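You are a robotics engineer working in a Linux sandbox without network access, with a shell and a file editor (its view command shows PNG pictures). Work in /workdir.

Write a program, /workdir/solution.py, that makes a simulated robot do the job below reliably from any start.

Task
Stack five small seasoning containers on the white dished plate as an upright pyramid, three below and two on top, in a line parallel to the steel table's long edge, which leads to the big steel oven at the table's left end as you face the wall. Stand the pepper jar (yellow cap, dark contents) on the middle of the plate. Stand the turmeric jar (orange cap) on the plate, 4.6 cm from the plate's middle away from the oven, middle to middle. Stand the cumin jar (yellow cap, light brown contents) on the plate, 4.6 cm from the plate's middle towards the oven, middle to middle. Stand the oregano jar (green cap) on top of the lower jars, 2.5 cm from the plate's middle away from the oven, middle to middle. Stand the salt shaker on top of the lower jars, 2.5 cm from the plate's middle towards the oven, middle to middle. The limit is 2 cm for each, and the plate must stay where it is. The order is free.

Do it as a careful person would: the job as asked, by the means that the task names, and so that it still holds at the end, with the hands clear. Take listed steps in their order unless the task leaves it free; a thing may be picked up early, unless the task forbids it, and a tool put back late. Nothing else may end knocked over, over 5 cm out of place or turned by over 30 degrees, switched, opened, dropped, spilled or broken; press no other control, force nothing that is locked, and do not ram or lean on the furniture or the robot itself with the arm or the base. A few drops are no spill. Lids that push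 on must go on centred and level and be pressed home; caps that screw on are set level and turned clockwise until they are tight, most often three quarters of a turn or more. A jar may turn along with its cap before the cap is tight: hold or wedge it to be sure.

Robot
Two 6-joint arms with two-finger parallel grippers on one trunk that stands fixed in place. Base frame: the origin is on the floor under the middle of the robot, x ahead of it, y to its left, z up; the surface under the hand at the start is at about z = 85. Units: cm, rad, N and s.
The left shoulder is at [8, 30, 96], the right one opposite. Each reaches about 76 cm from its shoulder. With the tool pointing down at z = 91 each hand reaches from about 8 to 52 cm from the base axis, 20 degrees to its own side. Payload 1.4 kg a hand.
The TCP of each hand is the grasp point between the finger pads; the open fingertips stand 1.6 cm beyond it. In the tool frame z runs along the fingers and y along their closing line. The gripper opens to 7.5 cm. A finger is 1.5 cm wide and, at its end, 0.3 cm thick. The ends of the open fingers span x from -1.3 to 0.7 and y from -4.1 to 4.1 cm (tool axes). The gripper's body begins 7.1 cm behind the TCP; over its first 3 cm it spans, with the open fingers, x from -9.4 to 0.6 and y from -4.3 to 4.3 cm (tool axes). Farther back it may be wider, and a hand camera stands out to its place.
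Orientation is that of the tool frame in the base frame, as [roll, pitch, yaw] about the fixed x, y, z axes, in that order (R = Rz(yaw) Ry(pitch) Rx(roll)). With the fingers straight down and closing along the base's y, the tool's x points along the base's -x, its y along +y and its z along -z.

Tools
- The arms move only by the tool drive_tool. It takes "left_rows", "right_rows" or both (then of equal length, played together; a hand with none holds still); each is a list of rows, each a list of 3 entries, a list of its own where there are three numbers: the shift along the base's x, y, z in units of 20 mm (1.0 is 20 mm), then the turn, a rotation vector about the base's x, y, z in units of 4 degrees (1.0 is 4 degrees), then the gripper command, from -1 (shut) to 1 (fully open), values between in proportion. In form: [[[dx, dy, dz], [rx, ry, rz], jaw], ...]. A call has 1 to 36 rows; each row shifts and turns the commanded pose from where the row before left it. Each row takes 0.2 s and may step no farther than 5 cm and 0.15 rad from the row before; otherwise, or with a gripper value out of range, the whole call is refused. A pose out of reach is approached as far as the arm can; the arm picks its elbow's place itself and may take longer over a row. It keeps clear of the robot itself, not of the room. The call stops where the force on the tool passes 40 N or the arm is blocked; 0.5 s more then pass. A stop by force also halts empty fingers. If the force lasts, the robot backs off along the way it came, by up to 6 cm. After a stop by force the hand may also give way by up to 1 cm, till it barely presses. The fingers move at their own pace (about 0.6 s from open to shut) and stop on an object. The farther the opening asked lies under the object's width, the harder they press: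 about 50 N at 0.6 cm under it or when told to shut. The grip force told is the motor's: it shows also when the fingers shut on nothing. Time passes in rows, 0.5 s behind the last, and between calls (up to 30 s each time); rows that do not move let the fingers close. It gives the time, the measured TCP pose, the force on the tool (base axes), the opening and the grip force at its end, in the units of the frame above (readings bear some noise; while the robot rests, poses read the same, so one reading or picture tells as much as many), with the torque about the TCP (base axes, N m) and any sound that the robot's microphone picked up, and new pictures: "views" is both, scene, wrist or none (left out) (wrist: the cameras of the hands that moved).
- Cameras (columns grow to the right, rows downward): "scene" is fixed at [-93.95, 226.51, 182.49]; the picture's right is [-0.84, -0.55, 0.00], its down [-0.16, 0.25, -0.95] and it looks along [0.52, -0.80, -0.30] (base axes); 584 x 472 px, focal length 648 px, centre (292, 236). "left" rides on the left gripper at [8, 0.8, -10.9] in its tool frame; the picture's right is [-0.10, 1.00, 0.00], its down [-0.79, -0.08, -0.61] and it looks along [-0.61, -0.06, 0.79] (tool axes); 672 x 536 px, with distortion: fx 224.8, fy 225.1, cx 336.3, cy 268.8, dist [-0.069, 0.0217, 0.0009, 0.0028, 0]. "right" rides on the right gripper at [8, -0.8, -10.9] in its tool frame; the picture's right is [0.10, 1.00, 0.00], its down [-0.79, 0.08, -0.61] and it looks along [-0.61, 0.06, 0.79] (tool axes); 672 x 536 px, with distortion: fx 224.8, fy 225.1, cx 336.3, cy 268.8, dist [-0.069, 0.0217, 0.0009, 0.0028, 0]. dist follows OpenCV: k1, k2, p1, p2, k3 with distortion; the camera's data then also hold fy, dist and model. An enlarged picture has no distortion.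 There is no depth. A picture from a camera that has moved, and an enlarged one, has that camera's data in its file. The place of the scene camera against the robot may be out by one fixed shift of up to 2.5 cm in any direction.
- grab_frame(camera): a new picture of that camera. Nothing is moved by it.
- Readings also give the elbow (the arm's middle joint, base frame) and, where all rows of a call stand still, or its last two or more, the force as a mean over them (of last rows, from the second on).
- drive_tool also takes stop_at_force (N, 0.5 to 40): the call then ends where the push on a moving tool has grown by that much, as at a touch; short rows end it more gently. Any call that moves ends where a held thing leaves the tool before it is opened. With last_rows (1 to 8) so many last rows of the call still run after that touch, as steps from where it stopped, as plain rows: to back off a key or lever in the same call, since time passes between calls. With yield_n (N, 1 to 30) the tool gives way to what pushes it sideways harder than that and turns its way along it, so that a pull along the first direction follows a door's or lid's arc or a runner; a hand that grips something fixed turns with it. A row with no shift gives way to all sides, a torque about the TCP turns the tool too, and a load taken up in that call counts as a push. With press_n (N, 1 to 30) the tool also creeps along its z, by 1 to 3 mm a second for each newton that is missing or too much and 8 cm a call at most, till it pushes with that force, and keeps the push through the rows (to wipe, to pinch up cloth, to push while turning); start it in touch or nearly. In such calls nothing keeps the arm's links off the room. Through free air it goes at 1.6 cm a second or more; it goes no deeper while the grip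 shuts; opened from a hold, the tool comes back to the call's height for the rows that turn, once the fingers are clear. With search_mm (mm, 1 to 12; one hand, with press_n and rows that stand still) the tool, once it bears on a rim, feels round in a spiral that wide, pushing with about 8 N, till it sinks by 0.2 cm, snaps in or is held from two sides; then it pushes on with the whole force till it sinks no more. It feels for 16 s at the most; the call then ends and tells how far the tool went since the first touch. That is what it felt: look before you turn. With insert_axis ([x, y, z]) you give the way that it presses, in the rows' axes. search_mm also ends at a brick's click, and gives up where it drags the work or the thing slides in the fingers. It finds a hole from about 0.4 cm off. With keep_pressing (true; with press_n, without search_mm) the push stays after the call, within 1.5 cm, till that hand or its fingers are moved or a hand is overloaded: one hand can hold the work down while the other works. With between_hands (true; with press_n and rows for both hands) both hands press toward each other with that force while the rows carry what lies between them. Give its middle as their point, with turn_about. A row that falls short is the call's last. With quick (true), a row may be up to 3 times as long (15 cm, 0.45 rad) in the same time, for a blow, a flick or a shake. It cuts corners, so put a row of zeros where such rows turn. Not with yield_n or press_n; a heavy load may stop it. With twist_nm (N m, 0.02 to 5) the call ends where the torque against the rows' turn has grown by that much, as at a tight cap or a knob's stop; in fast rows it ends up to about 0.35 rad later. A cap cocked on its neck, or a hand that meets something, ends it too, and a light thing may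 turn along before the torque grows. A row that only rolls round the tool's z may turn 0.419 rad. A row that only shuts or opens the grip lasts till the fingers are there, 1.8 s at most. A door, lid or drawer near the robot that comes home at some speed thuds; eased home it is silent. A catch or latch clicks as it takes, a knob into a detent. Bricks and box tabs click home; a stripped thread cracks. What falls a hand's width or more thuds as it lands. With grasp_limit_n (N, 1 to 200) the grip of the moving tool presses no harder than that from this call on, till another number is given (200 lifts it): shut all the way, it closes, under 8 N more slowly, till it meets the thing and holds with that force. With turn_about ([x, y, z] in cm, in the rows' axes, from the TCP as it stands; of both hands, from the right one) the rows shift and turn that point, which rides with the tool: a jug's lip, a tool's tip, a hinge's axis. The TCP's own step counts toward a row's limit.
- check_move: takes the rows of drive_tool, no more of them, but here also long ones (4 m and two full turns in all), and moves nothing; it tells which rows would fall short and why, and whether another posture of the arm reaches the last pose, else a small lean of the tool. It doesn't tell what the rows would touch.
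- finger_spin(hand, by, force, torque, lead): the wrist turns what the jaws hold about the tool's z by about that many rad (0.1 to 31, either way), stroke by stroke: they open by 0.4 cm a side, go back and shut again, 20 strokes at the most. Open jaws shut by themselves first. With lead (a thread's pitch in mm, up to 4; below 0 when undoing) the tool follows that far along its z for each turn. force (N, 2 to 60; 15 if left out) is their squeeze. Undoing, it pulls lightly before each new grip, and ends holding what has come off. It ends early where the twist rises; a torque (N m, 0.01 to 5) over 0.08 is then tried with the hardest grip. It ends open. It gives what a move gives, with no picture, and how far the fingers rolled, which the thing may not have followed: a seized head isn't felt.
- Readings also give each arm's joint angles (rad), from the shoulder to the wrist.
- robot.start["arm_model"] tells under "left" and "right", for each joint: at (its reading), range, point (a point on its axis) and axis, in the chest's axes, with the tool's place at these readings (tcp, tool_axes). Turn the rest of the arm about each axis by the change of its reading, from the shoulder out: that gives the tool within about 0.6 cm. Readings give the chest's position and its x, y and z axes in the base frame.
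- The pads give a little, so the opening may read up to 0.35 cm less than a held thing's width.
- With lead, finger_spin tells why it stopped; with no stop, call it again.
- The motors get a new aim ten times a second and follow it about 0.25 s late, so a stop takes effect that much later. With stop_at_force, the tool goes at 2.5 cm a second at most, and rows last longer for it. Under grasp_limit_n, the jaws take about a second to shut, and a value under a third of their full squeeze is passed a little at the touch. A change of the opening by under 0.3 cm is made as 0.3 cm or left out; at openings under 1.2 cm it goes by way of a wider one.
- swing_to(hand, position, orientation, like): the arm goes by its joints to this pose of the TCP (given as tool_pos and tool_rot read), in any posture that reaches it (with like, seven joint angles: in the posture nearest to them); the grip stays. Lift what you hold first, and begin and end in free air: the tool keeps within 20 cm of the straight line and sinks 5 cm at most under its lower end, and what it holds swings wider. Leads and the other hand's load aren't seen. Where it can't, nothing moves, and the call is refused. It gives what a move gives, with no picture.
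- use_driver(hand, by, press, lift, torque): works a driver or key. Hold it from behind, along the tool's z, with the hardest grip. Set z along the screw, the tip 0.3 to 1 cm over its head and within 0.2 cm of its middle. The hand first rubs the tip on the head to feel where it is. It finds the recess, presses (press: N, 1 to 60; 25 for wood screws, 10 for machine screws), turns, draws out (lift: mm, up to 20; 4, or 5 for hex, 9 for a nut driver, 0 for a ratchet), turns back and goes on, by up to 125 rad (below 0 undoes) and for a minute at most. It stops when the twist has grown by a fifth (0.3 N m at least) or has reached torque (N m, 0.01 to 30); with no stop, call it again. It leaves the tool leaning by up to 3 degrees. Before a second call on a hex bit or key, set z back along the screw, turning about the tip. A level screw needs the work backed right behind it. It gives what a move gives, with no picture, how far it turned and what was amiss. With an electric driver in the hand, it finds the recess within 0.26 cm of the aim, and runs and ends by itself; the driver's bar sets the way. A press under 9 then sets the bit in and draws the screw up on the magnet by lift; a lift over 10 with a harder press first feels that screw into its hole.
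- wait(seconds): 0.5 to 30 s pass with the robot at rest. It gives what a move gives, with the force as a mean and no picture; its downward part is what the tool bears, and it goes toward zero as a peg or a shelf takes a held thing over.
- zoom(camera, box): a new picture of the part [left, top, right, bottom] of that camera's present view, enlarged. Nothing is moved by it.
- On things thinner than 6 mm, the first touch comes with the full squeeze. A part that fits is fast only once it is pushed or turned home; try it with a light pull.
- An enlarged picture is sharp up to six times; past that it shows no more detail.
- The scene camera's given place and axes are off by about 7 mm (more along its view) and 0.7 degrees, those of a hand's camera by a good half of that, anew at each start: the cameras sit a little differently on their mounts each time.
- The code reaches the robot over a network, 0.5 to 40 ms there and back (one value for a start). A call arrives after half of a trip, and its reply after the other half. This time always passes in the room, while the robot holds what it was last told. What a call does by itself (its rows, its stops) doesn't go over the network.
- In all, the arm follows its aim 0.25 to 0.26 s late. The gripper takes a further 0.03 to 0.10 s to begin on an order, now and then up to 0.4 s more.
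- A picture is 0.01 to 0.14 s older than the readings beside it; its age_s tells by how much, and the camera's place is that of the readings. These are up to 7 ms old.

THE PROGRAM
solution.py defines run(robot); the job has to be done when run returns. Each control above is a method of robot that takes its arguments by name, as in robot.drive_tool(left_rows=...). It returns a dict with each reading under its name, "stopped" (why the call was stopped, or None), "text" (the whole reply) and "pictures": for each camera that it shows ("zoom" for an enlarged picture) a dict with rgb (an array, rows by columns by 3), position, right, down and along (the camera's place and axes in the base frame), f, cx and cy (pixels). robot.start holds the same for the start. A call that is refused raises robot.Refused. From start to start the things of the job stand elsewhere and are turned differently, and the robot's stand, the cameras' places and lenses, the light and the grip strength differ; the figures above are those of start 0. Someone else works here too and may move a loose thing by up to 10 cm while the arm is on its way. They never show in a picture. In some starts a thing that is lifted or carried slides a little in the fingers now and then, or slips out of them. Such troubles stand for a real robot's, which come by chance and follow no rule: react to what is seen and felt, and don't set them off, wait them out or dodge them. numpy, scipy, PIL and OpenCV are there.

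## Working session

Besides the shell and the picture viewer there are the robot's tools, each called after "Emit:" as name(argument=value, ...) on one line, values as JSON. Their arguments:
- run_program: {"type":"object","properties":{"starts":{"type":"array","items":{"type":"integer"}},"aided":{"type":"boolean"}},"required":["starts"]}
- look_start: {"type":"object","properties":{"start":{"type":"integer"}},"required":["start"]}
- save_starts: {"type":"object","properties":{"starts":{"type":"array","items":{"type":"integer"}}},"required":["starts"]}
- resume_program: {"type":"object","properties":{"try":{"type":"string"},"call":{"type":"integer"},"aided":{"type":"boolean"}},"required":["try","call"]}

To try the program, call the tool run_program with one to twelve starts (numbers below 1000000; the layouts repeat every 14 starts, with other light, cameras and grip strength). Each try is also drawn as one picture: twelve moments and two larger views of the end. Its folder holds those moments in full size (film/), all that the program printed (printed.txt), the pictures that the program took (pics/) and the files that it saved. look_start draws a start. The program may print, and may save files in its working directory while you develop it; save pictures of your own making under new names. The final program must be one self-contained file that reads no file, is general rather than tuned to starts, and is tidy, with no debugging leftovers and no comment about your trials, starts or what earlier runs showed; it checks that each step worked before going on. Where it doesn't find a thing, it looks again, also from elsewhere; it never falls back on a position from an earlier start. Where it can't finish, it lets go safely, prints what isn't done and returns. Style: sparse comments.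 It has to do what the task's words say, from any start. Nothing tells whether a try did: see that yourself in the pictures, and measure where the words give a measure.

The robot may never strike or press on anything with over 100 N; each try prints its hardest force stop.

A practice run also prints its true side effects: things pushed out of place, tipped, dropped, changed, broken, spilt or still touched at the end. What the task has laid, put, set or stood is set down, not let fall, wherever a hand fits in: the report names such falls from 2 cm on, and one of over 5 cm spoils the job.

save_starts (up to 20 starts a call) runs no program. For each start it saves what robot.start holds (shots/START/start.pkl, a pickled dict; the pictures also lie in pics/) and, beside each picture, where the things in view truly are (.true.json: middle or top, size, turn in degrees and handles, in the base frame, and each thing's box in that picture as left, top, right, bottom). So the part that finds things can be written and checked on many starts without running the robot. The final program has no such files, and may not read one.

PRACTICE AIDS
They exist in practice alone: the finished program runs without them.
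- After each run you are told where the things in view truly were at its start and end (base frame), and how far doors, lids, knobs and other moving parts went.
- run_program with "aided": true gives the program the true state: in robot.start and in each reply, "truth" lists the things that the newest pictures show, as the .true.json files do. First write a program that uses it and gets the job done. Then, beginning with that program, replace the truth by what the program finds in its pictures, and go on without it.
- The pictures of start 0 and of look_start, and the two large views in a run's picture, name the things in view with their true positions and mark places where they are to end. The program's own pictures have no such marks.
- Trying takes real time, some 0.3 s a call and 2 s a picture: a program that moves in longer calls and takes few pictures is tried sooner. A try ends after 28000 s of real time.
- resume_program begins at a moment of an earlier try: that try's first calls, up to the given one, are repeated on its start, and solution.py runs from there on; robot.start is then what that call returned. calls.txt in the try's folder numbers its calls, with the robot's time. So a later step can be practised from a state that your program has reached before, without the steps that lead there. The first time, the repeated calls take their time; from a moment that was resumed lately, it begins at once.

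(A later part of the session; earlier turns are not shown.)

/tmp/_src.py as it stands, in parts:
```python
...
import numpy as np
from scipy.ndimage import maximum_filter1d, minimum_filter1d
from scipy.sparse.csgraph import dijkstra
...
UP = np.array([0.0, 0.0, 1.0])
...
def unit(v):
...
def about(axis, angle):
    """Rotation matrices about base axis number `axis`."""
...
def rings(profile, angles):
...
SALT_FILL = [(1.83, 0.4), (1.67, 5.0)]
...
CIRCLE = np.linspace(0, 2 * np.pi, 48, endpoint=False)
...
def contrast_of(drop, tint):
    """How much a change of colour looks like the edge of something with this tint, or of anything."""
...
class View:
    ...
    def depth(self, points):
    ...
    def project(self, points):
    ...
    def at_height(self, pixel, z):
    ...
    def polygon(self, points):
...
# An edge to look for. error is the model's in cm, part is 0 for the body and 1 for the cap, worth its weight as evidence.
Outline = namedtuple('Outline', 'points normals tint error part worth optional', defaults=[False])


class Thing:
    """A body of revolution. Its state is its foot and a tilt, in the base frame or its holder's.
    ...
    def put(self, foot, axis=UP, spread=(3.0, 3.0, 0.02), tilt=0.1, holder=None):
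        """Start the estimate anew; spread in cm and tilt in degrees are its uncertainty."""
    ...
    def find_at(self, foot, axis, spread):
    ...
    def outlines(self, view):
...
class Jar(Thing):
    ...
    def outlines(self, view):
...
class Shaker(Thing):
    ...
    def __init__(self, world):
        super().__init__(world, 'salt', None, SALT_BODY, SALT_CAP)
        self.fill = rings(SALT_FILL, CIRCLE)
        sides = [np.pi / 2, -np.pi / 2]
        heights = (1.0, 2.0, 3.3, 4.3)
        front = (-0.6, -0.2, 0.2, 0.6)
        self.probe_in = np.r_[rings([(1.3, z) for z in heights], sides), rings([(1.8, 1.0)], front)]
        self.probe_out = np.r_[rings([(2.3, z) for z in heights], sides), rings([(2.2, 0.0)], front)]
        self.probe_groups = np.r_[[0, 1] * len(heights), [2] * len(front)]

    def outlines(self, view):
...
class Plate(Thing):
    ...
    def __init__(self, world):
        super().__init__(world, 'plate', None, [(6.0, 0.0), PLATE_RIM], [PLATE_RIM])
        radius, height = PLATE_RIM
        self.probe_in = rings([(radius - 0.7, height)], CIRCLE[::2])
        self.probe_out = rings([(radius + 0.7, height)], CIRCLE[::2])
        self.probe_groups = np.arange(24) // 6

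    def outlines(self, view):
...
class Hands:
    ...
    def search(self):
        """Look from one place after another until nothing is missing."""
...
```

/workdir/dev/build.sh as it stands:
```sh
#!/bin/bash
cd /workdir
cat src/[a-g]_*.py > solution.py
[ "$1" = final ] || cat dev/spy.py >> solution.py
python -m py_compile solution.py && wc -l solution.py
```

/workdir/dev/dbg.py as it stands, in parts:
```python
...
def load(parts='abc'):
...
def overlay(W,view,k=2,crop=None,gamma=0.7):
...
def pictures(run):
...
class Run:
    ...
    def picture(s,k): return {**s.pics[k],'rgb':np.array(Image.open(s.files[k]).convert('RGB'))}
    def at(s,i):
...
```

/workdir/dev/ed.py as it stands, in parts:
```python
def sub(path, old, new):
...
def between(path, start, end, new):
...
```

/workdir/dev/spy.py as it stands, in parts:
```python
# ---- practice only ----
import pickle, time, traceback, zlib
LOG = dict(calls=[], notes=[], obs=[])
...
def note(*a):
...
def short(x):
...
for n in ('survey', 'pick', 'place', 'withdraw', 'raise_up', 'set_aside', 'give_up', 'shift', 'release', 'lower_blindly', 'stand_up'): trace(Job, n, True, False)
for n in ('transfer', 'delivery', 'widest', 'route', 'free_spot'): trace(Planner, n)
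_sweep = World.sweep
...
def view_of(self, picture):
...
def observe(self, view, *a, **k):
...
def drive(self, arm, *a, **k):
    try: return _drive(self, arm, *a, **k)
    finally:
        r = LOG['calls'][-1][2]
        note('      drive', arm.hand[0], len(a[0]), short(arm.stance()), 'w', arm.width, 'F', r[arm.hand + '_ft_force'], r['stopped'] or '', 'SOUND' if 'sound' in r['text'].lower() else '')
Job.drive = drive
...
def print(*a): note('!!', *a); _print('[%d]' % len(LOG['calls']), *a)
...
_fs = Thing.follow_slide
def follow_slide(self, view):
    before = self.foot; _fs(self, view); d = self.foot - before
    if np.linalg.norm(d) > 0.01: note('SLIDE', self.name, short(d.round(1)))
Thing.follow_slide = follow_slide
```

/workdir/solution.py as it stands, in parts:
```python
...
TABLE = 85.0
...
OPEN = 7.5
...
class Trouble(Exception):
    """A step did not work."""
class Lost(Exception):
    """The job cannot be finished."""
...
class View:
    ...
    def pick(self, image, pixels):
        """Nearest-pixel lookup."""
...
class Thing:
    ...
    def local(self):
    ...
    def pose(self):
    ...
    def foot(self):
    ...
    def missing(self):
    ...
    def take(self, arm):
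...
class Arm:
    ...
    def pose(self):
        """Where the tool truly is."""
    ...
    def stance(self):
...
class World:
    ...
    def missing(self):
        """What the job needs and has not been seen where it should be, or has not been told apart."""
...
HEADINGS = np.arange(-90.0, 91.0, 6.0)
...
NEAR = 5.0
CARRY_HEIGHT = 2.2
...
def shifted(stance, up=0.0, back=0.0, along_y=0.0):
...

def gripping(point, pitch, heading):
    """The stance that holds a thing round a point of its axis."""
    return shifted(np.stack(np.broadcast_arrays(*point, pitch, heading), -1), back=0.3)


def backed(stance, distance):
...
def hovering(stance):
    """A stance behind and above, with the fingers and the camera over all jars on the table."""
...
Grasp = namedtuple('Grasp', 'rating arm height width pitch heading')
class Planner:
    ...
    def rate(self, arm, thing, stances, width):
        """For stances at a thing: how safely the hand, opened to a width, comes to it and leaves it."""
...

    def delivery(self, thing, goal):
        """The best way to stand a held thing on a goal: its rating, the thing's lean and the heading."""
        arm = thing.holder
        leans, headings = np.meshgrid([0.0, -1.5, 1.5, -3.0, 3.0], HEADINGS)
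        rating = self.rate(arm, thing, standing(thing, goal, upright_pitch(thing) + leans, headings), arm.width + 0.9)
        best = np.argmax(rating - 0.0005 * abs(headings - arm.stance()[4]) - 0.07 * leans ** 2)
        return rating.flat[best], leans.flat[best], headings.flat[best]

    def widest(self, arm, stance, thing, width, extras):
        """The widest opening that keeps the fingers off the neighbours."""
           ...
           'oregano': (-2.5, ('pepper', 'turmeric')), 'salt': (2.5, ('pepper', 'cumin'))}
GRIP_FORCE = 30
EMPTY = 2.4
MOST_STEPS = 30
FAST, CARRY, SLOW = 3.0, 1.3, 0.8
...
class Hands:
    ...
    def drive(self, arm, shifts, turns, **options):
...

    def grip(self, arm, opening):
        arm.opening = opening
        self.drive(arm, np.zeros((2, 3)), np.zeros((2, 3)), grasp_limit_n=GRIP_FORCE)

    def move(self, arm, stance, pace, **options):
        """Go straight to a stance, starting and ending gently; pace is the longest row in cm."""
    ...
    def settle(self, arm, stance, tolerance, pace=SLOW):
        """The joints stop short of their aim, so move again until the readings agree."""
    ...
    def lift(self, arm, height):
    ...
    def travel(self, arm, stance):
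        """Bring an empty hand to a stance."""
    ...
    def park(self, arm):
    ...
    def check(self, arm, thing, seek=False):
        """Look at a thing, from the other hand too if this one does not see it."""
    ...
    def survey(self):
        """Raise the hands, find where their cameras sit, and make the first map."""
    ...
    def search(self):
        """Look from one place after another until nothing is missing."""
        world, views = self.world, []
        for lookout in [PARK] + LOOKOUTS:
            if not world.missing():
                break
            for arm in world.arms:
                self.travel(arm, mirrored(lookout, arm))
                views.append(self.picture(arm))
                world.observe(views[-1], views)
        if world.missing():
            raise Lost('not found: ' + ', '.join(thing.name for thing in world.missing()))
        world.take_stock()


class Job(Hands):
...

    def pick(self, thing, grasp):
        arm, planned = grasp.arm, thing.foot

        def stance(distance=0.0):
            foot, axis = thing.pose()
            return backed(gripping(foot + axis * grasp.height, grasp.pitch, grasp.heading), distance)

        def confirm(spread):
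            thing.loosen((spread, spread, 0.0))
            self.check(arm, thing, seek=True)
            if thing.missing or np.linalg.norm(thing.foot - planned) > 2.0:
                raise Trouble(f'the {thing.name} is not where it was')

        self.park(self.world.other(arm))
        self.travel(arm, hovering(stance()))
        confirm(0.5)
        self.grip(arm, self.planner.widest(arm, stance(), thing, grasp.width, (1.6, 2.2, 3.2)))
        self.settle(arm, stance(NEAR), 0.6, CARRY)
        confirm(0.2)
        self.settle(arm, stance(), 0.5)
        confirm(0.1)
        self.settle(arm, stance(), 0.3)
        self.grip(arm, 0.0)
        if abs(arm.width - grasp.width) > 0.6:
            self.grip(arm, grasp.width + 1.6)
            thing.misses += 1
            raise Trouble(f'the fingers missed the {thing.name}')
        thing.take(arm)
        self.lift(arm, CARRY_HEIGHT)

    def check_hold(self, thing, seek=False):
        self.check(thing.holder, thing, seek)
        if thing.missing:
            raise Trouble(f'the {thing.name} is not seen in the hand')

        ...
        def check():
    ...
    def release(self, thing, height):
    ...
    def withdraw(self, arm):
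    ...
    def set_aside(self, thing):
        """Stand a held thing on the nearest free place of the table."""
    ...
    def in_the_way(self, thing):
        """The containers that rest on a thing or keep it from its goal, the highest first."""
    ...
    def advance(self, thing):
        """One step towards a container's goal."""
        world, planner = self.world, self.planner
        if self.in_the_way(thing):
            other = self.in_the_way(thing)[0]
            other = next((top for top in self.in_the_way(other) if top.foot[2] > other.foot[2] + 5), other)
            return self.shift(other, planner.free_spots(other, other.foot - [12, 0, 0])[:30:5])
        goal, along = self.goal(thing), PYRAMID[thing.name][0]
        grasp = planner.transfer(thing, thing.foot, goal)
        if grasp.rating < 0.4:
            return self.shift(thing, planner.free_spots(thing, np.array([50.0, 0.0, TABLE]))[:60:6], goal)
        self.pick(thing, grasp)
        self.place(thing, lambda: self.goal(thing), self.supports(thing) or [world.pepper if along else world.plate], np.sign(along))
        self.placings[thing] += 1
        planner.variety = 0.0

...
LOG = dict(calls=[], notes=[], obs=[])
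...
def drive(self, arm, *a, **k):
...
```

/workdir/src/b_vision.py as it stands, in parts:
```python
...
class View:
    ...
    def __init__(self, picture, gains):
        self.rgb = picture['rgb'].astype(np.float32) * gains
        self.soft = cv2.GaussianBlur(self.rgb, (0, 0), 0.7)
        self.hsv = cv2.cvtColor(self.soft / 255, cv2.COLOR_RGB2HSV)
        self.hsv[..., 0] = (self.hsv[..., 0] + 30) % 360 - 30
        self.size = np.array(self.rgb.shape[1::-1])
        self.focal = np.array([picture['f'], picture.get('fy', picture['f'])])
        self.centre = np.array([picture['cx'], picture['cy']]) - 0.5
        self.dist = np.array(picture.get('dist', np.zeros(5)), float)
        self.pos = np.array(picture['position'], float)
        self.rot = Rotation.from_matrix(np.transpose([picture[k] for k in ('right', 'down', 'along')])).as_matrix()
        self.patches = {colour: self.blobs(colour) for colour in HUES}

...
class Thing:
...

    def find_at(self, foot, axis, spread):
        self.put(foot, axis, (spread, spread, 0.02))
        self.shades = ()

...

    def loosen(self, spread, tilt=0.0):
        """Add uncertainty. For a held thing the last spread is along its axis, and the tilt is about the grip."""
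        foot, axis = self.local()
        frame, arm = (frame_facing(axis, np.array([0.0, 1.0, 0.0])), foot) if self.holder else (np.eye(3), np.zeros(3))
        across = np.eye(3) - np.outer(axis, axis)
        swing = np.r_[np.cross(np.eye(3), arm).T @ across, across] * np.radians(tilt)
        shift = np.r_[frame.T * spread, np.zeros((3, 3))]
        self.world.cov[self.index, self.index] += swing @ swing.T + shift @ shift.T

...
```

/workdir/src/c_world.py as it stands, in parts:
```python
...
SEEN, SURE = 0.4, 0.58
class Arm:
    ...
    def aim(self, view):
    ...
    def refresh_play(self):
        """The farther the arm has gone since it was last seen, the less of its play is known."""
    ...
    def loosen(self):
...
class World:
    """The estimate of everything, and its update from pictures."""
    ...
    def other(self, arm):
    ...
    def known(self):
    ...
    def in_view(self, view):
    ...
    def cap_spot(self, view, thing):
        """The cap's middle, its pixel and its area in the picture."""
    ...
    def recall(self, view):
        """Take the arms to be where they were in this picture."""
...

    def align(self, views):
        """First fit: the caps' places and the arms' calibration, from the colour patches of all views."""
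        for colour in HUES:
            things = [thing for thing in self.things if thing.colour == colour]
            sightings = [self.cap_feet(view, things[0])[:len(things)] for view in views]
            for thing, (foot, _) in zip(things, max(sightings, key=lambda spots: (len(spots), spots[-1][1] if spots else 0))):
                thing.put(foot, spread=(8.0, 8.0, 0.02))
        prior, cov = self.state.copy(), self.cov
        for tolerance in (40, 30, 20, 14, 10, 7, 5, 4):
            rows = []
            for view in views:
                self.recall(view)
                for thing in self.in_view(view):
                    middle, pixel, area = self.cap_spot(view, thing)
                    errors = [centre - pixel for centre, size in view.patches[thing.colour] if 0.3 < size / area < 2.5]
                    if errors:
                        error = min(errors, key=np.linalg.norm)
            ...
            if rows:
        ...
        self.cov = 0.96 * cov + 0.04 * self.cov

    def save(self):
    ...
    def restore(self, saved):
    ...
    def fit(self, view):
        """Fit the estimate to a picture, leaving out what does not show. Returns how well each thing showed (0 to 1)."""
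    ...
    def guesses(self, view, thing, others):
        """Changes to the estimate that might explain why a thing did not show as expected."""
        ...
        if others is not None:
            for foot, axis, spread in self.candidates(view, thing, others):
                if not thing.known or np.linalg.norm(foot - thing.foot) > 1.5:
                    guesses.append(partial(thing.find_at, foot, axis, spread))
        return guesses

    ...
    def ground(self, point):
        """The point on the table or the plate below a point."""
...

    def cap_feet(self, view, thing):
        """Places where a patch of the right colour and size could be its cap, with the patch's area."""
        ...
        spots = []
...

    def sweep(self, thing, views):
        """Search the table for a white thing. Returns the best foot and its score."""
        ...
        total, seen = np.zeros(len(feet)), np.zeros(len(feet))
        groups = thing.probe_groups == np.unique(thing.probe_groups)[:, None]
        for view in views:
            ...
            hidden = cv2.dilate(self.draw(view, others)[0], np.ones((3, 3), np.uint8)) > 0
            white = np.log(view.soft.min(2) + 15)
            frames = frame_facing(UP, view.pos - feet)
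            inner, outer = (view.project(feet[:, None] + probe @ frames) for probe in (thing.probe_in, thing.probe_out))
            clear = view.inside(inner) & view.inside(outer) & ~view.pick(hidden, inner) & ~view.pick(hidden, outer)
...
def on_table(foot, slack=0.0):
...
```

```bash
cd /workdir && cat > dev/t30.py <<'E'
# height of the hand over its height at the grip: after each lift move, and after the first carry leg (against its plan)
import re,glob,sys,numpy as np
rows=[]
for f in sorted(glob.glob('/workdir/runs/01[56]_*/notes.txt')):
    L=open(f).read().split('\n'); 
    for i,l in enumerate(L):
        if '>> place' in l and 'set_aside' not in L[i-1]+L[i-2]+L[i-3]+L[i-4]:
            D=lambda l:[float(x) for x in re.search(r'drive . \d+ \[([^\]]*)\]',l).group(1).split()]
            j=i-1; zs=[]
            while 'drive' in L[j] and float(re.search(r' w ([\d.]+)',L[j]).group(1))<4.6: zs.insert(0,D(L[j])[2]); j-=1
            k=next(k for k in range(i,len(L)) if 'route' in L[k]) if any('route' in x for x in L[i:]) else None
            if not zs or k is None: continue
            c=[float(x) for x in re.search(r'-> \[\[([^\]]*)\]',L[k]).group(1).split()]
            m=next((x for x in L[k:k+3] if 'drive' in x),None)
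            if m and c[2]<zs[-1]+1.5: rows.append((len(zs)-1,zs[1]-zs[0],zs[-1]-zs[0],c[2]-zs[0],D(m)[2]-c[2]))
R=np.array(rows); np.set_printoptions(precision=2,suppress=True)
for n in (1,2,3):
    S=R[R[:,0]==n]
    if len(S): print(n,len(S),'mean',S.mean(0)[1:],'sd',S.std(0)[1:],'min',S.min(0)[1:],'max',S.max(0)[1:])
E
python dev/t30.py; cat dev/ed.py
```

```text
1 1 mean [ 2.16  2.16  2.24 -1.09] sd [0. 0. 0. 0.] min [ 2.16  2.16  2.24 -1.09] max [ 2.16  2.16  2.24 -1.09]
2 111 mean [0.75 2.24 2.7  0.32] sd [0.41 0.17 0.76 0.45] min [ 0.17  1.85  1.6  -0.81] max [1.6  2.9  4.33 1.75]
3 4 mean [0.38 2.22 2.75 0.77] sd [0.35 0.15 0.82 0.3 ] min [0.17 2.03 1.78 0.47] max [0.98 2.38 3.65 1.16]
def sub(path, old, new):
    path='/workdir/src/'+path if not path.startswith('/') else path
    s=open(path).read(); assert s.count(old)==1,(path,old,s.count(old)); open(path,'w').write(s.replace(old,new))
def between(path, start, end, new):
    path='/workdir/src/'+path
    s=open(path).read(); i=s.index(start); j=s.index(end,i) if end else len(s); open(path,'w').write(s[:i]+new+s[j:])
A,B,C,D,J='a_geometry.py','b_vision.py','c_world.py','d_planner.py','e_job.py'
```

```bash
cd /workdir && cp solution.py dev/sol_016.py && cat > dev/x_pivot.py <<'E'

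def work(self):
    W=self.world; self.survey(); self.search()
    def truth(arm,thing):
        p=self.robot.grab_frame(camera=arm.hand)
        nm='salt shaker' if thing is W.salt else 'spice jar'
        c=[t for t in p['truth'] if t['name']==nm]
        t=min(c,key=lambda t:np.linalg.norm(np.array(t['centre'][:2])-arm.pose()[0][:2])); return t['centre'],t['tilt']
    for thing in (W.salt,W.oregano):
        arm=W.arms[0]; h,w=thing.grips[1]
        hd=np.degrees(np.arctan2(thing.foot[1]-30,thing.foot[0]-6))
        self.pick(thing,Grasp(1,arm,h,w,60,hd))
        base=arm.stance()
        def hold(n):
            arm.opening=0.0; self.drive(arm,np.zeros((4,3)),np.zeros((4,3)),grasp_limit_n=n)
        try:
            s=shifted(base,up=0.5); s[3]=25; self.settle(arm,s,0.5)
            print(thing.name,30,arm.stance().round(1),truth(arm,thing))
            for n in (12,8,5,3,2,1.5,1):
                hold(n); print(n,arm.width,LOG['calls'][-1][2]['left_finger_force'],truth(arm,thing))
                if truth(arm,thing)[1]<8: break
            hold(30); s[3]=60; self.check_hold(thing)
        except Trouble as t: print(t)
        if thing.holder: self.release(thing,TABLE)
        else: self.withdraw(arm)
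Job.work=work
E
cat solution.py dev/x_pivot.py > /tmp/s.py && cp /tmp/s.py solution.py
```

```text
(no output)
```

Emit:
run_program(starts=[0], aided=true)

```text
start 0: the program ran to its end; ended at 115 s after 97 calls; force stops 0; side effects: salt shaker tipped; spice tipped; salt shaker was let fall 4 cm into its place; picture: runs/017_start0/film.png
truly, at the start (base frame, cm): spice jar middle [44.0, 4.5, 90.0], turned -90.0 degrees; side plate middle [53.3, 25.6, 86.0], turned -90.0 degrees; spice jar middle [59.0, -4.0, 90.0], turned 7.0 degrees; spice jar middle [62.8, 40.6, 90.0], turned -97.0 degrees; spice jar middle [51.2, 8.2, 90.0], turned -87.0 degrees; steel table top top [56.6, 45.0, 85.0], turned -90.0 degrees; salt shaker middle [42.5, 43.3, 89.4], turned 77.0 degrees; lid middle [51.2, 8.2, 94.4], turned -87.0 degrees; lid middle [62.8, 40.6, 94.4], turned -97.0 degrees; lid middle [44.0, 4.5, 94.4], turned -90.0 degrees; dial middle [68.0, 22.5, 89.8], turned to 0.0 degrees (shut 0.0, open 355.0); kitchen timer middle [68.0, 22.5, 86.7], turned -90.0 degrees; box lid middle [67.6, 33.0, 72.0], turned -90.0 degrees; lid middle [59.0, -4.0, 94.4], turned 7.0 degrees; box lid middle [67.6, -11.0, 72.0], turned -90.0 degrees
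truly, at the end (base frame, cm): spice jar middle [44.0, 4.5, 90.0], turned -90.0 degrees; side plate middle [53.3, 25.6, 86.0], turned -90.0 degrees; spice jar middle [59.0, -4.0, 90.0], turned 7.0 degrees; spice jar middle [62.8, 40.6, 90.0], turned -97.0 degrees; spice jar middle [43.8, 13.0, 87.2], turned -124.0 degrees; steel table top top [56.6, 45.0, 85.0], turned -90.0 degrees; salt shaker middle [45.0, 43.9, 86.9], turned 111.0 degrees; lid middle [44.0, 4.5, 94.4], turned -90.0 degrees; lid middle [40.1, 15.5, 87.2], turned -124.0 degrees; lid middle [59.0, -4.0, 94.4], turned 7.0 degrees; dial middle [68.0, 22.5, 89.8], turned to 0.0 degrees (shut 0.0, open 355.0); kitchen timer middle [68.0, 22.5, 86.7], turned -90.0 degrees; lid middle [62.8, 40.6, 94.4], turned -97.0 degrees; box lid middle [67.6, -11.0, 72.0], turned -90.0 degrees; box lid middle [67.6, 33.0, 72.0], turned -90.0 degrees
truly, parts that move: dial turns from 0 (shut) to 355 (open) degrees: 0 at the start, 0 to 0 on the way, 0 at the end
[30] salt 30 [41.4 43.7 95.4 25.  21.3] ([41.2, 42.6, 92.8], 35)
[32] 12 3.27 11.6 ([41.2, 42.6, 92.7], 35)
[35] 8 3.27 11.4 ([41.2, 42.6, 92.7], 35)
[38] 5 3.3 5.9 ([41.2, 42.6, 92.7], 35)
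[41] 3 3.3 5.6 ([41.2, 42.6, 92.7], 35)
[44] 2 3.3 5.1 ([41.2, 42.6, 92.7], 35)
[47] 1.5 3.3 4.9 ([41.3, 42.6, 92.7], 35)
[50] 1 3.3 5.6 ([41.3, 42.6, 92.7], 35)
[72] oregano 30 [ 50.4   9.1  97.6  25.4 -25.8] ([49.0, 9.1, 93.7], 34)
[74] 12 3.86 12.6 ([49.0, 9.1, 93.5], 35)
[77] 8 3.86 12.2 ([49.0, 9.1, 93.5], 35)
[80] 5 3.89 5.9 ([49.1, 9.0, 93.3], 32)
[83] 3 3.89 5.7 ([49.3, 9.0, 93.2], 29)
[86] 2 3.89 5.7 ([49.4, 8.9, 93.2], 28)
[89] 1.5 3.86 3.4 ([51.1, 8.1, 92.6], 3)
[97] The pyramid stands.
```

```bash
cd /workdir && cp -r src /tmp/src_016 && python - <<'E'
import sys; sys.path.insert(0,'dev')
from ed import *
sub(B,"""        self.hsv = cv2.cvtColor(self.soft""","""        self.light = np.log(self.soft + 15)
        self.hsv = cv2.cvtColor(self.soft""")
between(B,"    def follow_slide(self, view):","    def loosen(self, spread",'''    def evidence(self, view, shifts):
        """How well its outlines show in a picture when it is moved by each of a grid of shifts."""
        score = 0
        for outline in self.outlines(view):
            pixels = view.project(outline.points + shifts[:, :, None])
            gap = 0.1 * view.focal[0] / np.maximum(view.depth(outline.points), 5.0)[:, None] * outline.normals
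            drop = sum(np.sign(k) * view.pick(view.light, pixels - k * gap) for k in (-2, -0.8, 0.8, 2))
            step = np.tanh(np.maximum(contrast_of(drop, outline.tint), 0)).mean(-1)
            score += outline.worth * (step + maximum_filter1d(step, 3, axis=0)) / 2
        return score

    def follow_slide(self, view):
        """Search the plane between the fingers for where it has got to."""
        axis, rot = self.pose()[1], self.holder.pose()[1]
        ahead, down = np.meshgrid(np.arange(-2.4, 2.5, 0.2), np.arange(-1.2, 6.0, 0.1))
        shifts = ahead[..., None] * unit(np.cross(rot[:, 1], axis)) - down[..., None] * axis
        likely = 0.15 * (np.hypot(ahead, down) < 0.35) - 0.15 * (down < -0.35) - 0.08 * abs(ahead)
        shift = shifts.reshape(-1, 3)[(self.evidence(view, shifts) + likely).argmax()]
        if np.linalg.norm(shift) > 0.45:
            self.world.state[self.index][:3] += shift @ rot
            self.loosen((0.25, 0.08, 0.2), 2.5)

''')
sub(C,"white = np.log(view.soft.min(2) + 15)","white = view.light.min(2)")
between(C,"    def cap_feet(self, view, thing):","    def sweep(self, thing, views):",'''    def cap_feet(self, view, thing, axis=UP):
        """Feet at which a patch of the right colour and size, and no other thing's, could be its cap; with its area."""
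        self.recall(view)
        taken = [self.cap_spot(view, other) for other in self.in_view(view)
                 if other.colour == thing.colour and other is not thing and not other.missing]
        cap = axis * thing.cap_height + UP * thing.radius * (1 - axis[2])
        spots = []
        for centre, size in view.patches[thing.colour]:
            foot = self.ground(view.at_height(centre, TABLE + cap[2]))
            foot[:2] = (view.at_height(centre, foot[2] + cap[2]) - cap)[:2]
            expected = cv2.contourArea(view.polygon(foot + cap + thing.cap - UP * thing.cap_height)) + 1
            if on_table(foot, 8.0) and 0.45 < size / expected < 1.9 \\
                    and all(np.linalg.norm(centre - pixel) > 0.8 * np.sqrt(area) for _, pixel, area in taken):
                spots.append((foot, size))
        return spots

    def candidates(self, view, thing, others):
        """Where else a missing thing might stand: foot and spread."""
        if thing.colour:
            return [(foot, 2.5) for foot, _ in self.cap_feet(view, thing)[:3]]
        foot, score = self.sweep(thing, [view] + [other for other in others if other is not view])
        self.recall(view)
        return [(foot if thing is self.plate else self.ground(foot), 0.7)] if score > 0.3 else []

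''')
sub(C,"""            for foot, axis, spread in self.candidates(view, thing, others):
                if not thing.known or np.linalg.norm(foot - thing.foot) > 1.5:
                    guesses.append(partial(thing.find_at, foot, axis, spread))""","""            for foot, spread in self.candidates(view, thing, others):
                if not thing.known or not thing.upright or np.linalg.norm(foot - thing.foot) > 1.5:
                    guesses.append(partial(thing.find_at, foot, spread))""")
sub(B,"""    def find_at(self, foot, axis, spread):
        self.put(foot, axis, (spread, spread, 0.02))""","""    def find_at(self, foot, spread):
        self.put(foot, spread=(spread, spread, 0.02))""")
E
python - <<'E'
import pickle
L=pickle.load(open('/workdir/runs/017_start0/log.pkl','rb'))
for n,kw,r in L['calls'][-3:]:
    print([t for t in r.get('truth',[]) if 'salt' in t['name'] or t.get('tilt')])
E
cat dev/t29.py; cat dev/t22.py | head -30
```

```text
[{'name': 'spice jar', 'centre': [43.8, 13.0, 87.2], 'size': [4.3, 4.3, 10.0], 'yaw': -124.0, 'tilt': 90, 'foot_top_z': [84.6, 89.8]}, {'name': 'salt shaker', 'centre': [45.0, 43.9, 86.9], 'size': [4.2, 4.2, 8.8], 'yaw': 111.0, 'tilt': 93, 'foot_top_z': [83.7, 90.0]}, {'name': 'lid', 'centre': [40.1, 15.5, 87.2], 'size': [3.9, 3.9, 1.8], 'yaw': -124.0, 'tilt': 90, 'foot_top_z': [84.8, 89.5]}]
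[{'name': 'spice jar', 'centre': [43.8, 13.0, 87.2], 'size': [4.3, 4.3, 10.0], 'yaw': -124.0, 'tilt': 90, 'foot_top_z': [84.6, 89.8]}, {'name': 'salt shaker', 'centre': [45.0, 43.9, 86.9], 'size': [4.2, 4.2, 8.8], 'yaw': 111.0, 'tilt': 93, 'foot_top_z': [83.7, 90.0]}, {'name': 'lid', 'centre': [40.1, 15.5, 87.2], 'size': [3.9, 3.9, 1.8], 'yaw': -124.0, 'tilt': 90, 'foot_top_z': [84.8, 89.5]}]
[{'name': 'spice jar', 'centre': [43.8, 13.0, 87.2], 'size': [4.3, 4.3, 10.0], 'yaw': -124.0, 'tilt': 90, 'foot_top_z': [84.6, 89.8]}, {'name': 'salt shaker', 'centre': [45.0, 43.9, 86.9], 'size': [4.2, 4.2, 8.8], 'yaw': 111.0, 'tilt': 93, 'foot_top_z': [83.7, 90.0]}, {'name': 'lid', 'centre': [40.1, 15.5, 87.2], 'size': [3.9, 3.9, 1.8], 'yaw': -124.0, 'tilt': 90, 'foot_top_z': [84.8, 89.5]}]
# the survey again on logged pictures
import sys; sys.path.insert(0,'/workdir/dev')
from dbg import *
from multiprocessing import Pool
from layouts import layout
def job(run):
    R=Run(run); O=R.log['obs'][:6]; W=World(R.start); arms={a.hand:a for a in W.arms}; views=[]
    for a,(p,c) in zip(W.arms,O[0]['arms']): a.camera_shift=c
    for o in O:
        v=arms[o['hand']].view_of(R.picture(o['number'])); v.readings=o['readings']; views.append(v)
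    W.align(views)
    for v in views: W.observe(v)
    for v in views: W.observe(v,views)
    miss=[t.name for t in W.missing()]
    if not miss: W.take_stock()
    L=layout(int(run.split('start')[1])); e={t.name:t.foot[:2]-L[t.name] for t in W.known() if t.name in L}
    m=np.median(list(e.values()),0); worst=max(e,key=lambda k:np.linalg.norm(e[k]-m))
    return run,miss,m,worst,np.linalg.norm(e[worst]-m),W.timer.known,np.median(W.pepper.shades),np.median(W.cumin.shades)
if __name__=='__main__':
    runs=[r for r in sorted(os.listdir('/workdir/runs')) if r[:3] in sys.argv[1].split(',')]
    res=Pool(2).map(job,runs,1)
    print(len(res),'pepper shade max %.2f cumin min %.2f'%(max(r[6] for r in res),min(r[7] for r in res)))
    for r in res:
        if r[1] or r[4]>.9 or not r[5]: print(r)
import sys; sys.path.insert(0,'/workdir/dev')
from dbg import *
R=Run(sys.argv[1]); i=int(sys.argv[2]); W,v=R.at(i); ims=[]
fit=World.fit
def f(self,view):
    r=fit(self,view); print(brief(r),[ (t.local()[0],angle_between(t.pose()[1],UP).round(1)) for t in self.things if t.holder]); self.recall(view); ims.append(overlay(self,view,1,gamma=0.8)); return r
World.fit=f
W.observe(v,[] if len(sys.argv)>3 else None)
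ims=ims[:6]; ims+=[ims[0]*0]*(-len(ims)%3)
Image.fromarray(np.vstack([np.hstack(ims[k:k+3]) for k in range(0,len(ims),3)])).save('/tmp/o.png')
```

```bash
cd /workdir && python - <<'E'
import sys; sys.path.insert(0,'dev')
from ed import *
between(C,"    def cap_feet(self, view, thing, axis=UP):","    def sweep(self, thing, views):",'''    def under_caps(self, view, thing, height):
        """Points of the ground over which a patch, that is no other thing's, could be its cap; each with its area."""
        self.recall(view)
        taken = [self.cap_spot(view, other) for other in self.in_view(view)
                 if other.colour == thing.colour and other is not thing and not other.missing]
        spots = []
        for centre, size in view.patches[thing.colour]:
            spot = self.ground(view.at_height(centre, TABLE + height))
            spot[:2] = view.at_height(centre, spot[2] + height)[:2]
            expected = cv2.contourArea(view.polygon(spot + thing.cap + UP * (height - thing.cap_height))) + 1
            if on_table(spot, 8.0) and 0.45 < size / expected < 1.9 \\
                    and all(np.linalg.norm(centre - pixel) > 0.8 * np.sqrt(area) for _, pixel, area in taken):
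                spots.append((spot, size))
        return spots

    def candidates(self, view, thing, others):
        """Where else a missing thing might stand: foot and spread."""
        if thing.colour:
            return [(foot, 2.5) for foot, _ in self.under_caps(view, thing, thing.cap_height)[:3]]
        foot, score = self.sweep(thing, thing.probes, [view] + [other for other in others if other is not view])
        self.recall(view)
        return [(foot if thing is self.plate else self.ground(foot), 0.7)] if score > 0.3 else []

    def find_lying(self, thing, views):
        """Seek a missing container on its side; it has to show well in two pictures."""
        if thing.colour:
            mark, spots = thing.cap_height, []
            for view in views:
                spots += [spot for spot, _ in self.under_caps(view, thing, thing.radius)
                          if all(np.linalg.norm(spot - other) > 2.0 for other in spots)]
        else:
            mark, spots = np.mean(SALT_FILL, 0)[1], [self.ground(self.sweep(thing, thing.lying_probes, views)[0])]
        shifts = np.stack(np.meshgrid(*[np.arange(-2.5, 2.6, 0.25)] * 2, [0.0]), -1)[:, :, 0]
        saved, poses = self.save(), []
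        for spot, axis in itertools.product(spots[:4], rings([(1.0, 0.0)], CIRCLE[::2])):
            thing.put(spot + UP * thing.radius - axis * mark, axis)
            score = np.zeros(shifts.shape[:2])
            for view in views:
                self.recall(view)
                if thing in self.in_view(view):
                    score += maximum_filter(thing.evidence(view, shifts), 2)
            poses.append((score.max(), thing.foot + shifts.reshape(-1, 3)[score.argmax()], axis))
        results = [(2 * SURE, saved)]
        for _, foot, axis in sorted(poses, key=lambda pose: -pose[0])[:4]:
            self.restore(saved)
            thing.put(foot, axis, (0.6, 0.6, 0.15), 4.0)
            shares = sorted(self.fit(view, refresh=True).get(thing, 0) for view in views)
            results.append((sum(shares[-2:]), self.save()))
        self.restore(max(results, key=lambda result: result[0])[1])
        self.recall(views[-1])

''')
sub(C,"self.cap_feet(view, things[0])[:len(things)]","self.under_caps(view, things[0], things[0].cap_height)[:len(things)]")
sub(C,"def sweep(self, thing, views):","def sweep(self, thing, probes, views):")
sub(C,"groups = thing.probe_groups == np.unique(thing.probe_groups)[:, None]","groups = probes.sides == np.unique(probes.sides)[:, None]")
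sub(C,"for probe in (thing.probe_in, thing.probe_out))","for probe in (probes.inner, probes.outer))")
sub(B,"""        self.probe_in = np.r_[rings([(1.3, z) for z in heights], sides), rings([(1.8, 1.0)], front)]
        self.probe_out = np.r_[rings([(2.3, z) for z in heights], sides), rings([(2.2, 0.0)], front)]
        self.probe_groups = np.r_[[0, 1] * len(heights), [2] * len(front)]
""","""        self.probes = Probes(np.r_[rings([(1.3, z) for z in heights], sides), rings([(1.8, 1.0)], front)],
                             np.r_[rings([(2.3, z) for z in heights], sides), rings([(2.2, 0.0)], front)],
                             np.r_[[0, 1] * len(heights), [2] * len(front)])
        circle = rings([(1.0, 0.0)], CIRCLE[::4]) @ about(1, -0.9)
        self.lying_probes = Probes(2.0 * UP + 1.2 * circle, 2.0 * UP + 3.2 * circle, np.arange(12) // 4)
""")
sub(B,"""        self.probe_in = rings([(radius - 0.7, height)], CIRCLE[::2])
        self.probe_out = rings([(radius + 0.7, height)], CIRCLE[::2])
        self.probe_groups = np.arange(24) // 6
""","""        self.probes = Probes(*(rings([(radius + step, height)], CIRCLE[::2]) for step in (-0.7, 0.7)), np.arange(24) // 6)
""")
sub(B,"""defaults=[False])
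""","""defaults=[False])
# Pairs of points just inside and outside something white, and the side that each pair is on.
Probes = namedtuple('Probes', 'inner outer sides')
""")
sub(A,"import maximum_filter1d,","import maximum_filter, maximum_filter1d,")
# the play is refreshed by one helper
sub(C,"""        self.recall(view)
        for arm in self.arms:
            arm.refresh_play()
        view.arm.aim(view)
        for thing in self.known():""","""        self.advance_to(view)
        for thing in self.known():""")
sub(C,"""    def align(self, views):""","""    def advance_to(self, view):
        \"\"\"Like recall, for a picture that is about to be fitted.\"\"\"
        self.recall(view)
        for arm in self.arms:
            arm.refresh_play()
        view.arm.aim(view)

    def align(self, views):""")
sub(C,"""            shares = sorted(self.fit(view, refresh=True).get(thing, 0) for view in views)
            results.append((sum(shares[-2:]), self.save()))""","""            shares = []
            for view in views:
                self.advance_to(view)
                shares.append(self.fit(view).get(thing, 0))
            results.append((sum(sorted(shares)[-2:]), self.save()))""")
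s=open('dev/spy.py').read()
s=s.replace("def sweep(self, thing, views):\n    r = _sweep(self, thing, views)","def sweep(self, thing, probes, views):\n    r = _sweep(self, thing, probes, views)")
open('dev/spy.py','w').write(s)
E
python -c "
import sys; sys.path.insert(0,'dev')
from dbg import *
print((rings([(1.0, 0.0)], CIRCLE[::12]) @ about(1, -0.9)))
"
cat > dev/t31.py <<'E'
# find_lying on logged pictures: run, thing, observations
import sys; sys.path.insert(0,'/workdir/dev')
from dbg import *
R=Run(sys.argv[1]); idx=[int(a) for a in sys.argv[3:]]
W,v=R.at(idx[-1]); arms={a.hand:a for a in W.arms}; views=[]
for i in idx:
    o=R.log['obs'][i]; u=arms[o['hand']].view_of(R.picture(o['number'])); u.readings=o['readings']; views.append(u)
t=getattr(W,sys.argv[2]); fit=World.fit
def f(self,view):
    r=fit(self,view); print('%.2f'%r.get(t,0),end=' ' if view is not views[-1] else ' %s %s\n'%t.pose()); return r
World.fit=f
t0=time.time(); W.find_lying(t,views); foot,ax=t.pose(); print(t.misses,foot+ax*t.height/2,ax,time.time()-t0,[x for x in R.log['obs'][idx[-1]]['truth'] if x.get('tilt')][:2])
ims=[]
for u in views:
    W.recall(u); p=u.project(foot+ax*4).astype(int); p=np.clip(p,50,u.size-50); ims.append(overlay(W,u,3,(p[0]-50,p[1]-50,p[0]+50,p[1]+50)))
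Image.fromarray(np.hstack(ims)).save('/tmp/o.png')
E
python dev/t31.py 016_start130 salt 96 97 98 99
```

```text
[[ 0.62  0.   -0.78]
 [ 0.    1.   -0.  ]
 [-0.62  0.    0.78]
 [-0.   -1.    0.  ]]
0.70 1.00 0.84 0.90 [69.24 30.59 87.08] [ 0.44  0.89 -0.1 ]
0.53 1.00 0.86 0.92 [69.25 30.49 87.09] [ 0.42  0.9  -0.09]
0.59 0.63 0.58 0.36 [71.63 35.39 86.99] [-0.46 -0.89  0.  ]
0.54 0.78 0.60 0.70 [71.56 35.39 86.8 ] [-0.44 -0.9   0.04]
0 [71.09 34.41 86.7 ] [ 0.42  0.9  -0.09] 3.3787453174591064 [{'name': 'salt shaker', 'centre': [71.5, 33.2, 86.9], 'size': [4.2, 4.2, 8.8], 'yaw': -28.0, 'tilt': 93, 'foot_top_z': [83.8, 90.0]}]
```

View /tmp/o.png

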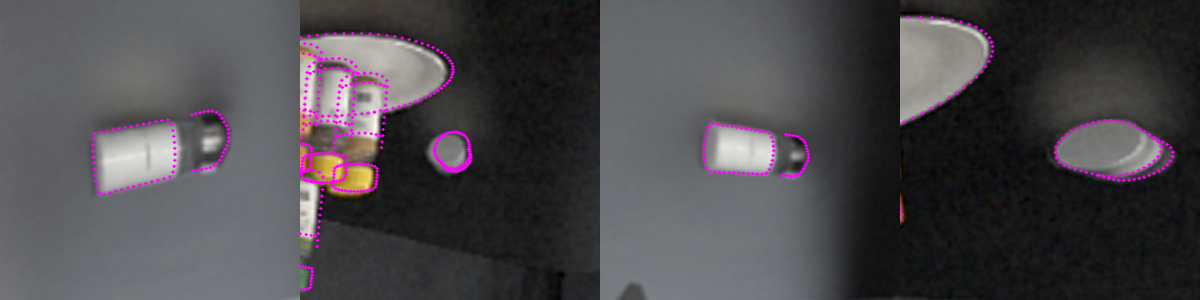

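```bash
cd /workdir && python - <<'E'
import sys; sys.path.insert(0,'dev')
from ed import *
sub(B,"""        \"\"\"Search the plane between the fingers for where it has got to.\"\"\"""","""        \"\"\"Search the plane between the fingers for where it has got to; returns how well it shows there.\"\"\"""")
sub(B,"""        shift = shifts.reshape(-1, 3)[(self.evidence(view, shifts) + likely).argmax()]
        if np.linalg.norm(shift) > 0.45:
            self.world.state[self.index][:3] += shift @ rot
            self.loosen((0.25, 0.08, 0.2), 2.5)
""","""        score = self.evidence(view, shifts) + likely
        shift = shifts.reshape(-1, 3)[score.argmax()]
        if np.linalg.norm(shift) > 0.45:
            self.world.state[self.index][:3] += shift @ rot
            self.loosen((0.25, 0.08, 0.2), 2.5)
        return score.max()

    def follow_swing(self, view):
        \"\"\"It lay and has been lifted by its cap: find how far it has swung down.\"\"\"
        pos, rot = view.arm.pose()
        level = unit(np.cross(rot[:, 1], UP))
        level *= np.sign(level @ self.pose()[1])

        def hang(tilt):
            axis = np.cos(tilt) * UP + np.sin(tilt) * level
            self.put(pos - axis * self.grips[-1][0], axis, 0.3, 4.0, view.arm)
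            return self.follow_slide(view)

        hang(max(np.radians(np.arange(0, 91, 5)), key=hang))
        self.as_taken = self.local()
""")
sub(D,"""    def delivery(self, thing, goal):""","""    def raising(self, thing):
        \"\"\"The best way to take a lying thing by its cap; the closing fingers turn it into line with them.\"\"\"
        foot, axis = thing.pose()
        height, width = thing.grips[-1]
        stances = gripping(grip_point(thing, height), *np.meshgrid(np.arange(27.0, 56.0, 4.0), HEADINGS))
        skew = (stances[..., 4] - np.degrees(np.arctan2(axis[1], axis[0])) + 90) % 180 - 90
        options = []
        for arm in self.world.arms:
            rating = np.minimum(self.rate(arm, thing, stances, OPEN), 1.0) - (skew / 45) ** 2 - 0.005 * abs(stances[..., 3] - 45)
            options.append(Grasp(rating.max(), arm, height, width, *stances.reshape(-1, 5)[rating.argmax(), 3:]))
        return max(options, key=lambda grasp: grasp.rating)

    def delivery(self, thing, goal):""")
sub(D,"""def gripping(point, pitch, heading):""","""def grip_point(thing, height):
    foot, axis = thing.pose()
    return np.maximum(foot + axis * height, [-np.inf, -np.inf, TABLE + 2.3])


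def gripping(point, pitch, heading):""")
between(J,"    def pick(self, thing, grasp):","    def check_hold(",'''    def close_on(self, thing, grasp):
        arm, planned = grasp.arm, thing.foot

        def stance(distance=0.0):
            return backed(gripping(grip_point(thing, grasp.height), grasp.pitch, grasp.heading), distance)

        def confirm(spread):
            thing.loosen((spread, spread, 0.0))
            self.check(arm, thing, seek=True)
            if thing.missing or np.linalg.norm(thing.foot - planned) > 2.0:
                raise Trouble(f'the {thing.name} is not where it was')

        self.park(self.world.other(arm))
        self.travel(arm, hovering(stance()))
        confirm(0.5)
        self.grip(arm, self.planner.widest(arm, stance(), thing, grasp.width, (1.6, 2.2, 3.2) if thing.upright else (2.2, 4.2)))
        self.settle(arm, stance(NEAR), 0.6, CARRY)
        confirm(0.2)
        self.settle(arm, stance(), 0.5)
        confirm(0.1)
        self.settle(arm, stance(), 0.3)
        self.grip(arm, 0.0)
        if abs(arm.width - grasp.width) > 0.6:
            self.grip(arm, grasp.width + 1.6)
            thing.misses += 1
            raise Trouble(f'the fingers missed the {thing.name}')

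    def pick(self, thing, grasp):
        self.close_on(thing, grasp)
        thing.take(grasp.arm)
        self.lift(grasp.arm, CARRY_HEIGHT)

    def stand_up(self, thing):
        """Lift a lying container by its cap, in a grip so light that it swings down, and stand it on the table."""
        grasp = self.planner.raising(thing)
        if grasp.rating < -0.3:
            raise Lost(f'the {thing.name} lies out of reach')
        arm = grasp.arm
        self.close_on(thing, grasp)
        self.grip(arm, grasp.width + 0.8)
        self.grip(arm, 0.0, SWING_FORCE)
        self.move(arm, shifted(arm.stance(), up=grasp.height, back=3.0), SLOW)
        self.grip(arm, 0.0)
        if arm.width < EMPTY:
            thing.misses += 1
            raise Trouble(f'the {thing.name} did not come up')
        thing.follow_swing(self.picture(arm))
        self.check_hold(thing)
        self.set_aside(thing)

''')
sub(J,"""    def grip(self, arm, opening):
        arm.opening = opening
        self.drive(arm, np.zeros((2, 3)), np.zeros((2, 3)), grasp_limit_n=GRIP_FORCE)""","""    def grip(self, arm, opening, force=GRIP_FORCE):
        arm.opening = opening
        self.drive(arm, np.zeros((2, 3)), np.zeros((2, 3)), grasp_limit_n=force)""")
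sub(J,"GRIP_FORCE = 30\n","GRIP_FORCE, SWING_FORCE = 30, 1.5\n")
sub(J,"""                world.observe(views[-1], views)
        if world.missing():""","""                world.observe(views[-1], views)
            for thing in world.missing():
                if thing.missing and thing is not world.plate and len(views) > 2:
                    world.find_lying(thing, views[-4:])
        if world.missing():""")
sub(J,"""        world, planner = self.world, self.planner
        if self.in_the_way(thing):""","""        world, planner = self.world, self.planner
        for other in world.containers:
            if not other.upright:
                return self.stand_up(other)
        if self.in_the_way(thing):""")
s=open('dev/spy.py').read()
s=s.replace("'widest', 'route', 'free_spot')","'widest', 'route', 'raising')")
s=s.replace("before = self.foot; _fs(self, view); d = self.foot - before\n    if np.linalg.norm(d) > 0.01: note('SLIDE', self.name, short(d.round(1)))","before = self.foot; r = _fs(self, view); d = self.foot - before\n    if np.linalg.norm(d) > 0.01 and sys._getframe(1).f_code.co_name != 'hang': note('SLIDE', self.name, short(d.round(1)))\n    return r").replace("import pickle, time,","import sys, pickle, time,")
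s+='''_fl = World.find_lying
def find_lying(self, thing, views):
    _fl(self, thing, views); note('   find_lying', thing.name, thing.missing, short(thing.pose()))
World.find_lying = find_lying
'''
s=s.replace("'w', arm.width, 'F'","'w', arm.width, r[arm.hand + '_finger_force'], 'F'")
open('dev/spy.py','w').write(s)
E
cat > dev/x_resume.py <<'E'

_run2 = run
class Fresh:
    def __init__(self, robot):
        self.r = robot; self.Refused = robot.Refused
        z = [[[0, 0, 0], [0, 0, 0], 1.0]] * 3
        self.start = robot.drive_tool(left_rows=z, right_rows=z, views='both')
    def __getattr__(self, n): return getattr(self.r, n)
def run(robot): _run2(Fresh(robot))
E
dev/build.sh; cat dev/x_resume.py >> solution.py; tail -5 runs/017_start0/notes.txt | cut -c1-150
```

```text
1824 solution.py
[95 113s]       drive l 3 [ 44.42  11.75 102.48  24.87 -25.88] w 6.6 F [5.1, -1.6, 2.5]  
[96 114s]       drive l 2 [ 44.19  11.91 102.39  24.59 -25.79] w 7.49 F [1.2, -1.3, -0.3]  
[97 114s]    obs 21 l   pep 1.0 -0.6,0.7,-0.0 | tur 0.9 -0.3,0.9,0.0 | ore 0.1 4.5,-2.7,2.8 t0/90 | tim 1.0 -1.0,1.3,0.0 | pla 1.0 -1.1,1.0,-0.0
[97 114s] !! The pyramid stands.
[97 114s] cpu 7.101845417
```

Emit:
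resume_program(try="017_start0", call=97, aided=true)

```text
start 0: the program ran to its end; ended at 492 s after 122 calls; force stops 0; side effects: salt shaker tipped; spice tipped; spice tipped; spice was dropped, not set down; salt shaker was let fall 4 cm into its place; picture: runs/018_start0/film.png
truly, at the start (base frame, cm): spice jar middle [44.0, 4.5, 90.0], turned -90.0 degrees; side plate middle [53.3, 25.6, 86.0], turned -90.0 degrees; spice jar middle [59.0, -4.0, 90.0], turned 7.0 degrees; spice jar middle [62.8, 40.6, 90.0], turned -97.0 degrees; spice jar middle [51.2, 8.2, 90.0], turned -87.0 degrees; steel table top top [56.6, 45.0, 85.0], turned -90.0 degrees; salt shaker middle [42.5, 43.3, 89.4], turned 77.0 degrees; lid middle [51.2, 8.2, 94.4], turned -87.0 degrees; lid middle [62.8, 40.6, 94.4], turned -97.0 degrees; lid middle [44.0, 4.5, 94.4], turned -90.0 degrees; dial middle [68.0, 22.5, 89.8], turned to 0.0 degrees (shut 0.0, open 355.0); kitchen timer middle [68.0, 22.5, 86.7], turned -90.0 degrees; box lid middle [67.6, 33.0, 72.0], turned -90.0 degrees; lid middle [59.0, -4.0, 94.4], turned 7.0 degrees; box lid middle [67.6, -11.0, 72.0], turned -90.0 degrees
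truly, at the end (base frame, cm): spice jar middle [44.2, -18.7, 87.2], turned -105.0 degrees; side plate middle [53.3, 25.6, 86.0], turned -90.0 degrees; spice jar middle [59.0, -4.0, 90.0], turned 7.0 degrees; spice jar middle [62.8, 40.6, 90.0], turned -97.0 degrees; spice jar middle [50.0, 9.6, 87.2], turned 179.0 degrees; steel table top top [56.6, 45.0, 85.0], turned -90.0 degrees; salt shaker middle [45.0, 43.9, 86.9], turned 111.0 degrees; lid middle [59.0, -4.0, 94.4], turned 7.0 degrees; lid middle [50.1, 14.0, 87.2], turned 179.0 degrees; dial middle [68.0, 22.5, 89.8], turned to 0.0 degrees (shut 0.0, open 355.0); lid middle [48.5, -19.8, 87.2], turned -105.0 degrees; kitchen timer middle [68.0, 22.5, 86.7], turned -90.0 degrees; lid middle [62.8, 40.6, 94.4], turned -97.0 degrees; box lid middle [67.6, -11.0, 72.0], turned -90.0 degrees
truly, parts that move: dial turns from 0 (shut) to 355 (open) degrees: 0 at the start, 0 to 0 on the way, 0 at the end
solution.py:384: RuntimeWarning: Mean of empty slice.
  step = np.tanh(np.maximum(contrast_of(drop, outline.tint), 0)).mean(-1)
  ret = um.true_divide(
[50] the oregano is not seen in the hand
[63] no clear way for the left arm
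[65] no clear way for the left arm
[67] no clear way for the left arm
[69] no clear way for the left arm
[71] no clear way for the left arm
[73] no clear way for the left arm
[75] no clear way for the left arm
[77] no clear way for the left arm
[79] no clear way for the left arm
[81] no clear way for the left arm
[83] no clear way for the left arm
[85] no clear way for the left arm
[87] no clear way for the left arm
[89] no clear way for the left arm
[91] no clear way for the left arm
[93] no clear way for the left arm
[95] no clear way for the left arm
[97] no clear way for the left arm
[99] no clear way for the left arm
[101] no clear way for the left arm
[103] no clear way for the left arm
[105] no clear way for the left arm
[107] no clear way for the left arm
[109] no clear way for the left arm
[111] no clear way for the left arm
[113] no clear way for the left arm
[115] no clear way for the left arm
[117] no clear way for the left arm
[119] no clear way for the left arm
[121] Stopped, too many tries. Not in place: pepper, cumin, turmeric, oregano, salt
```

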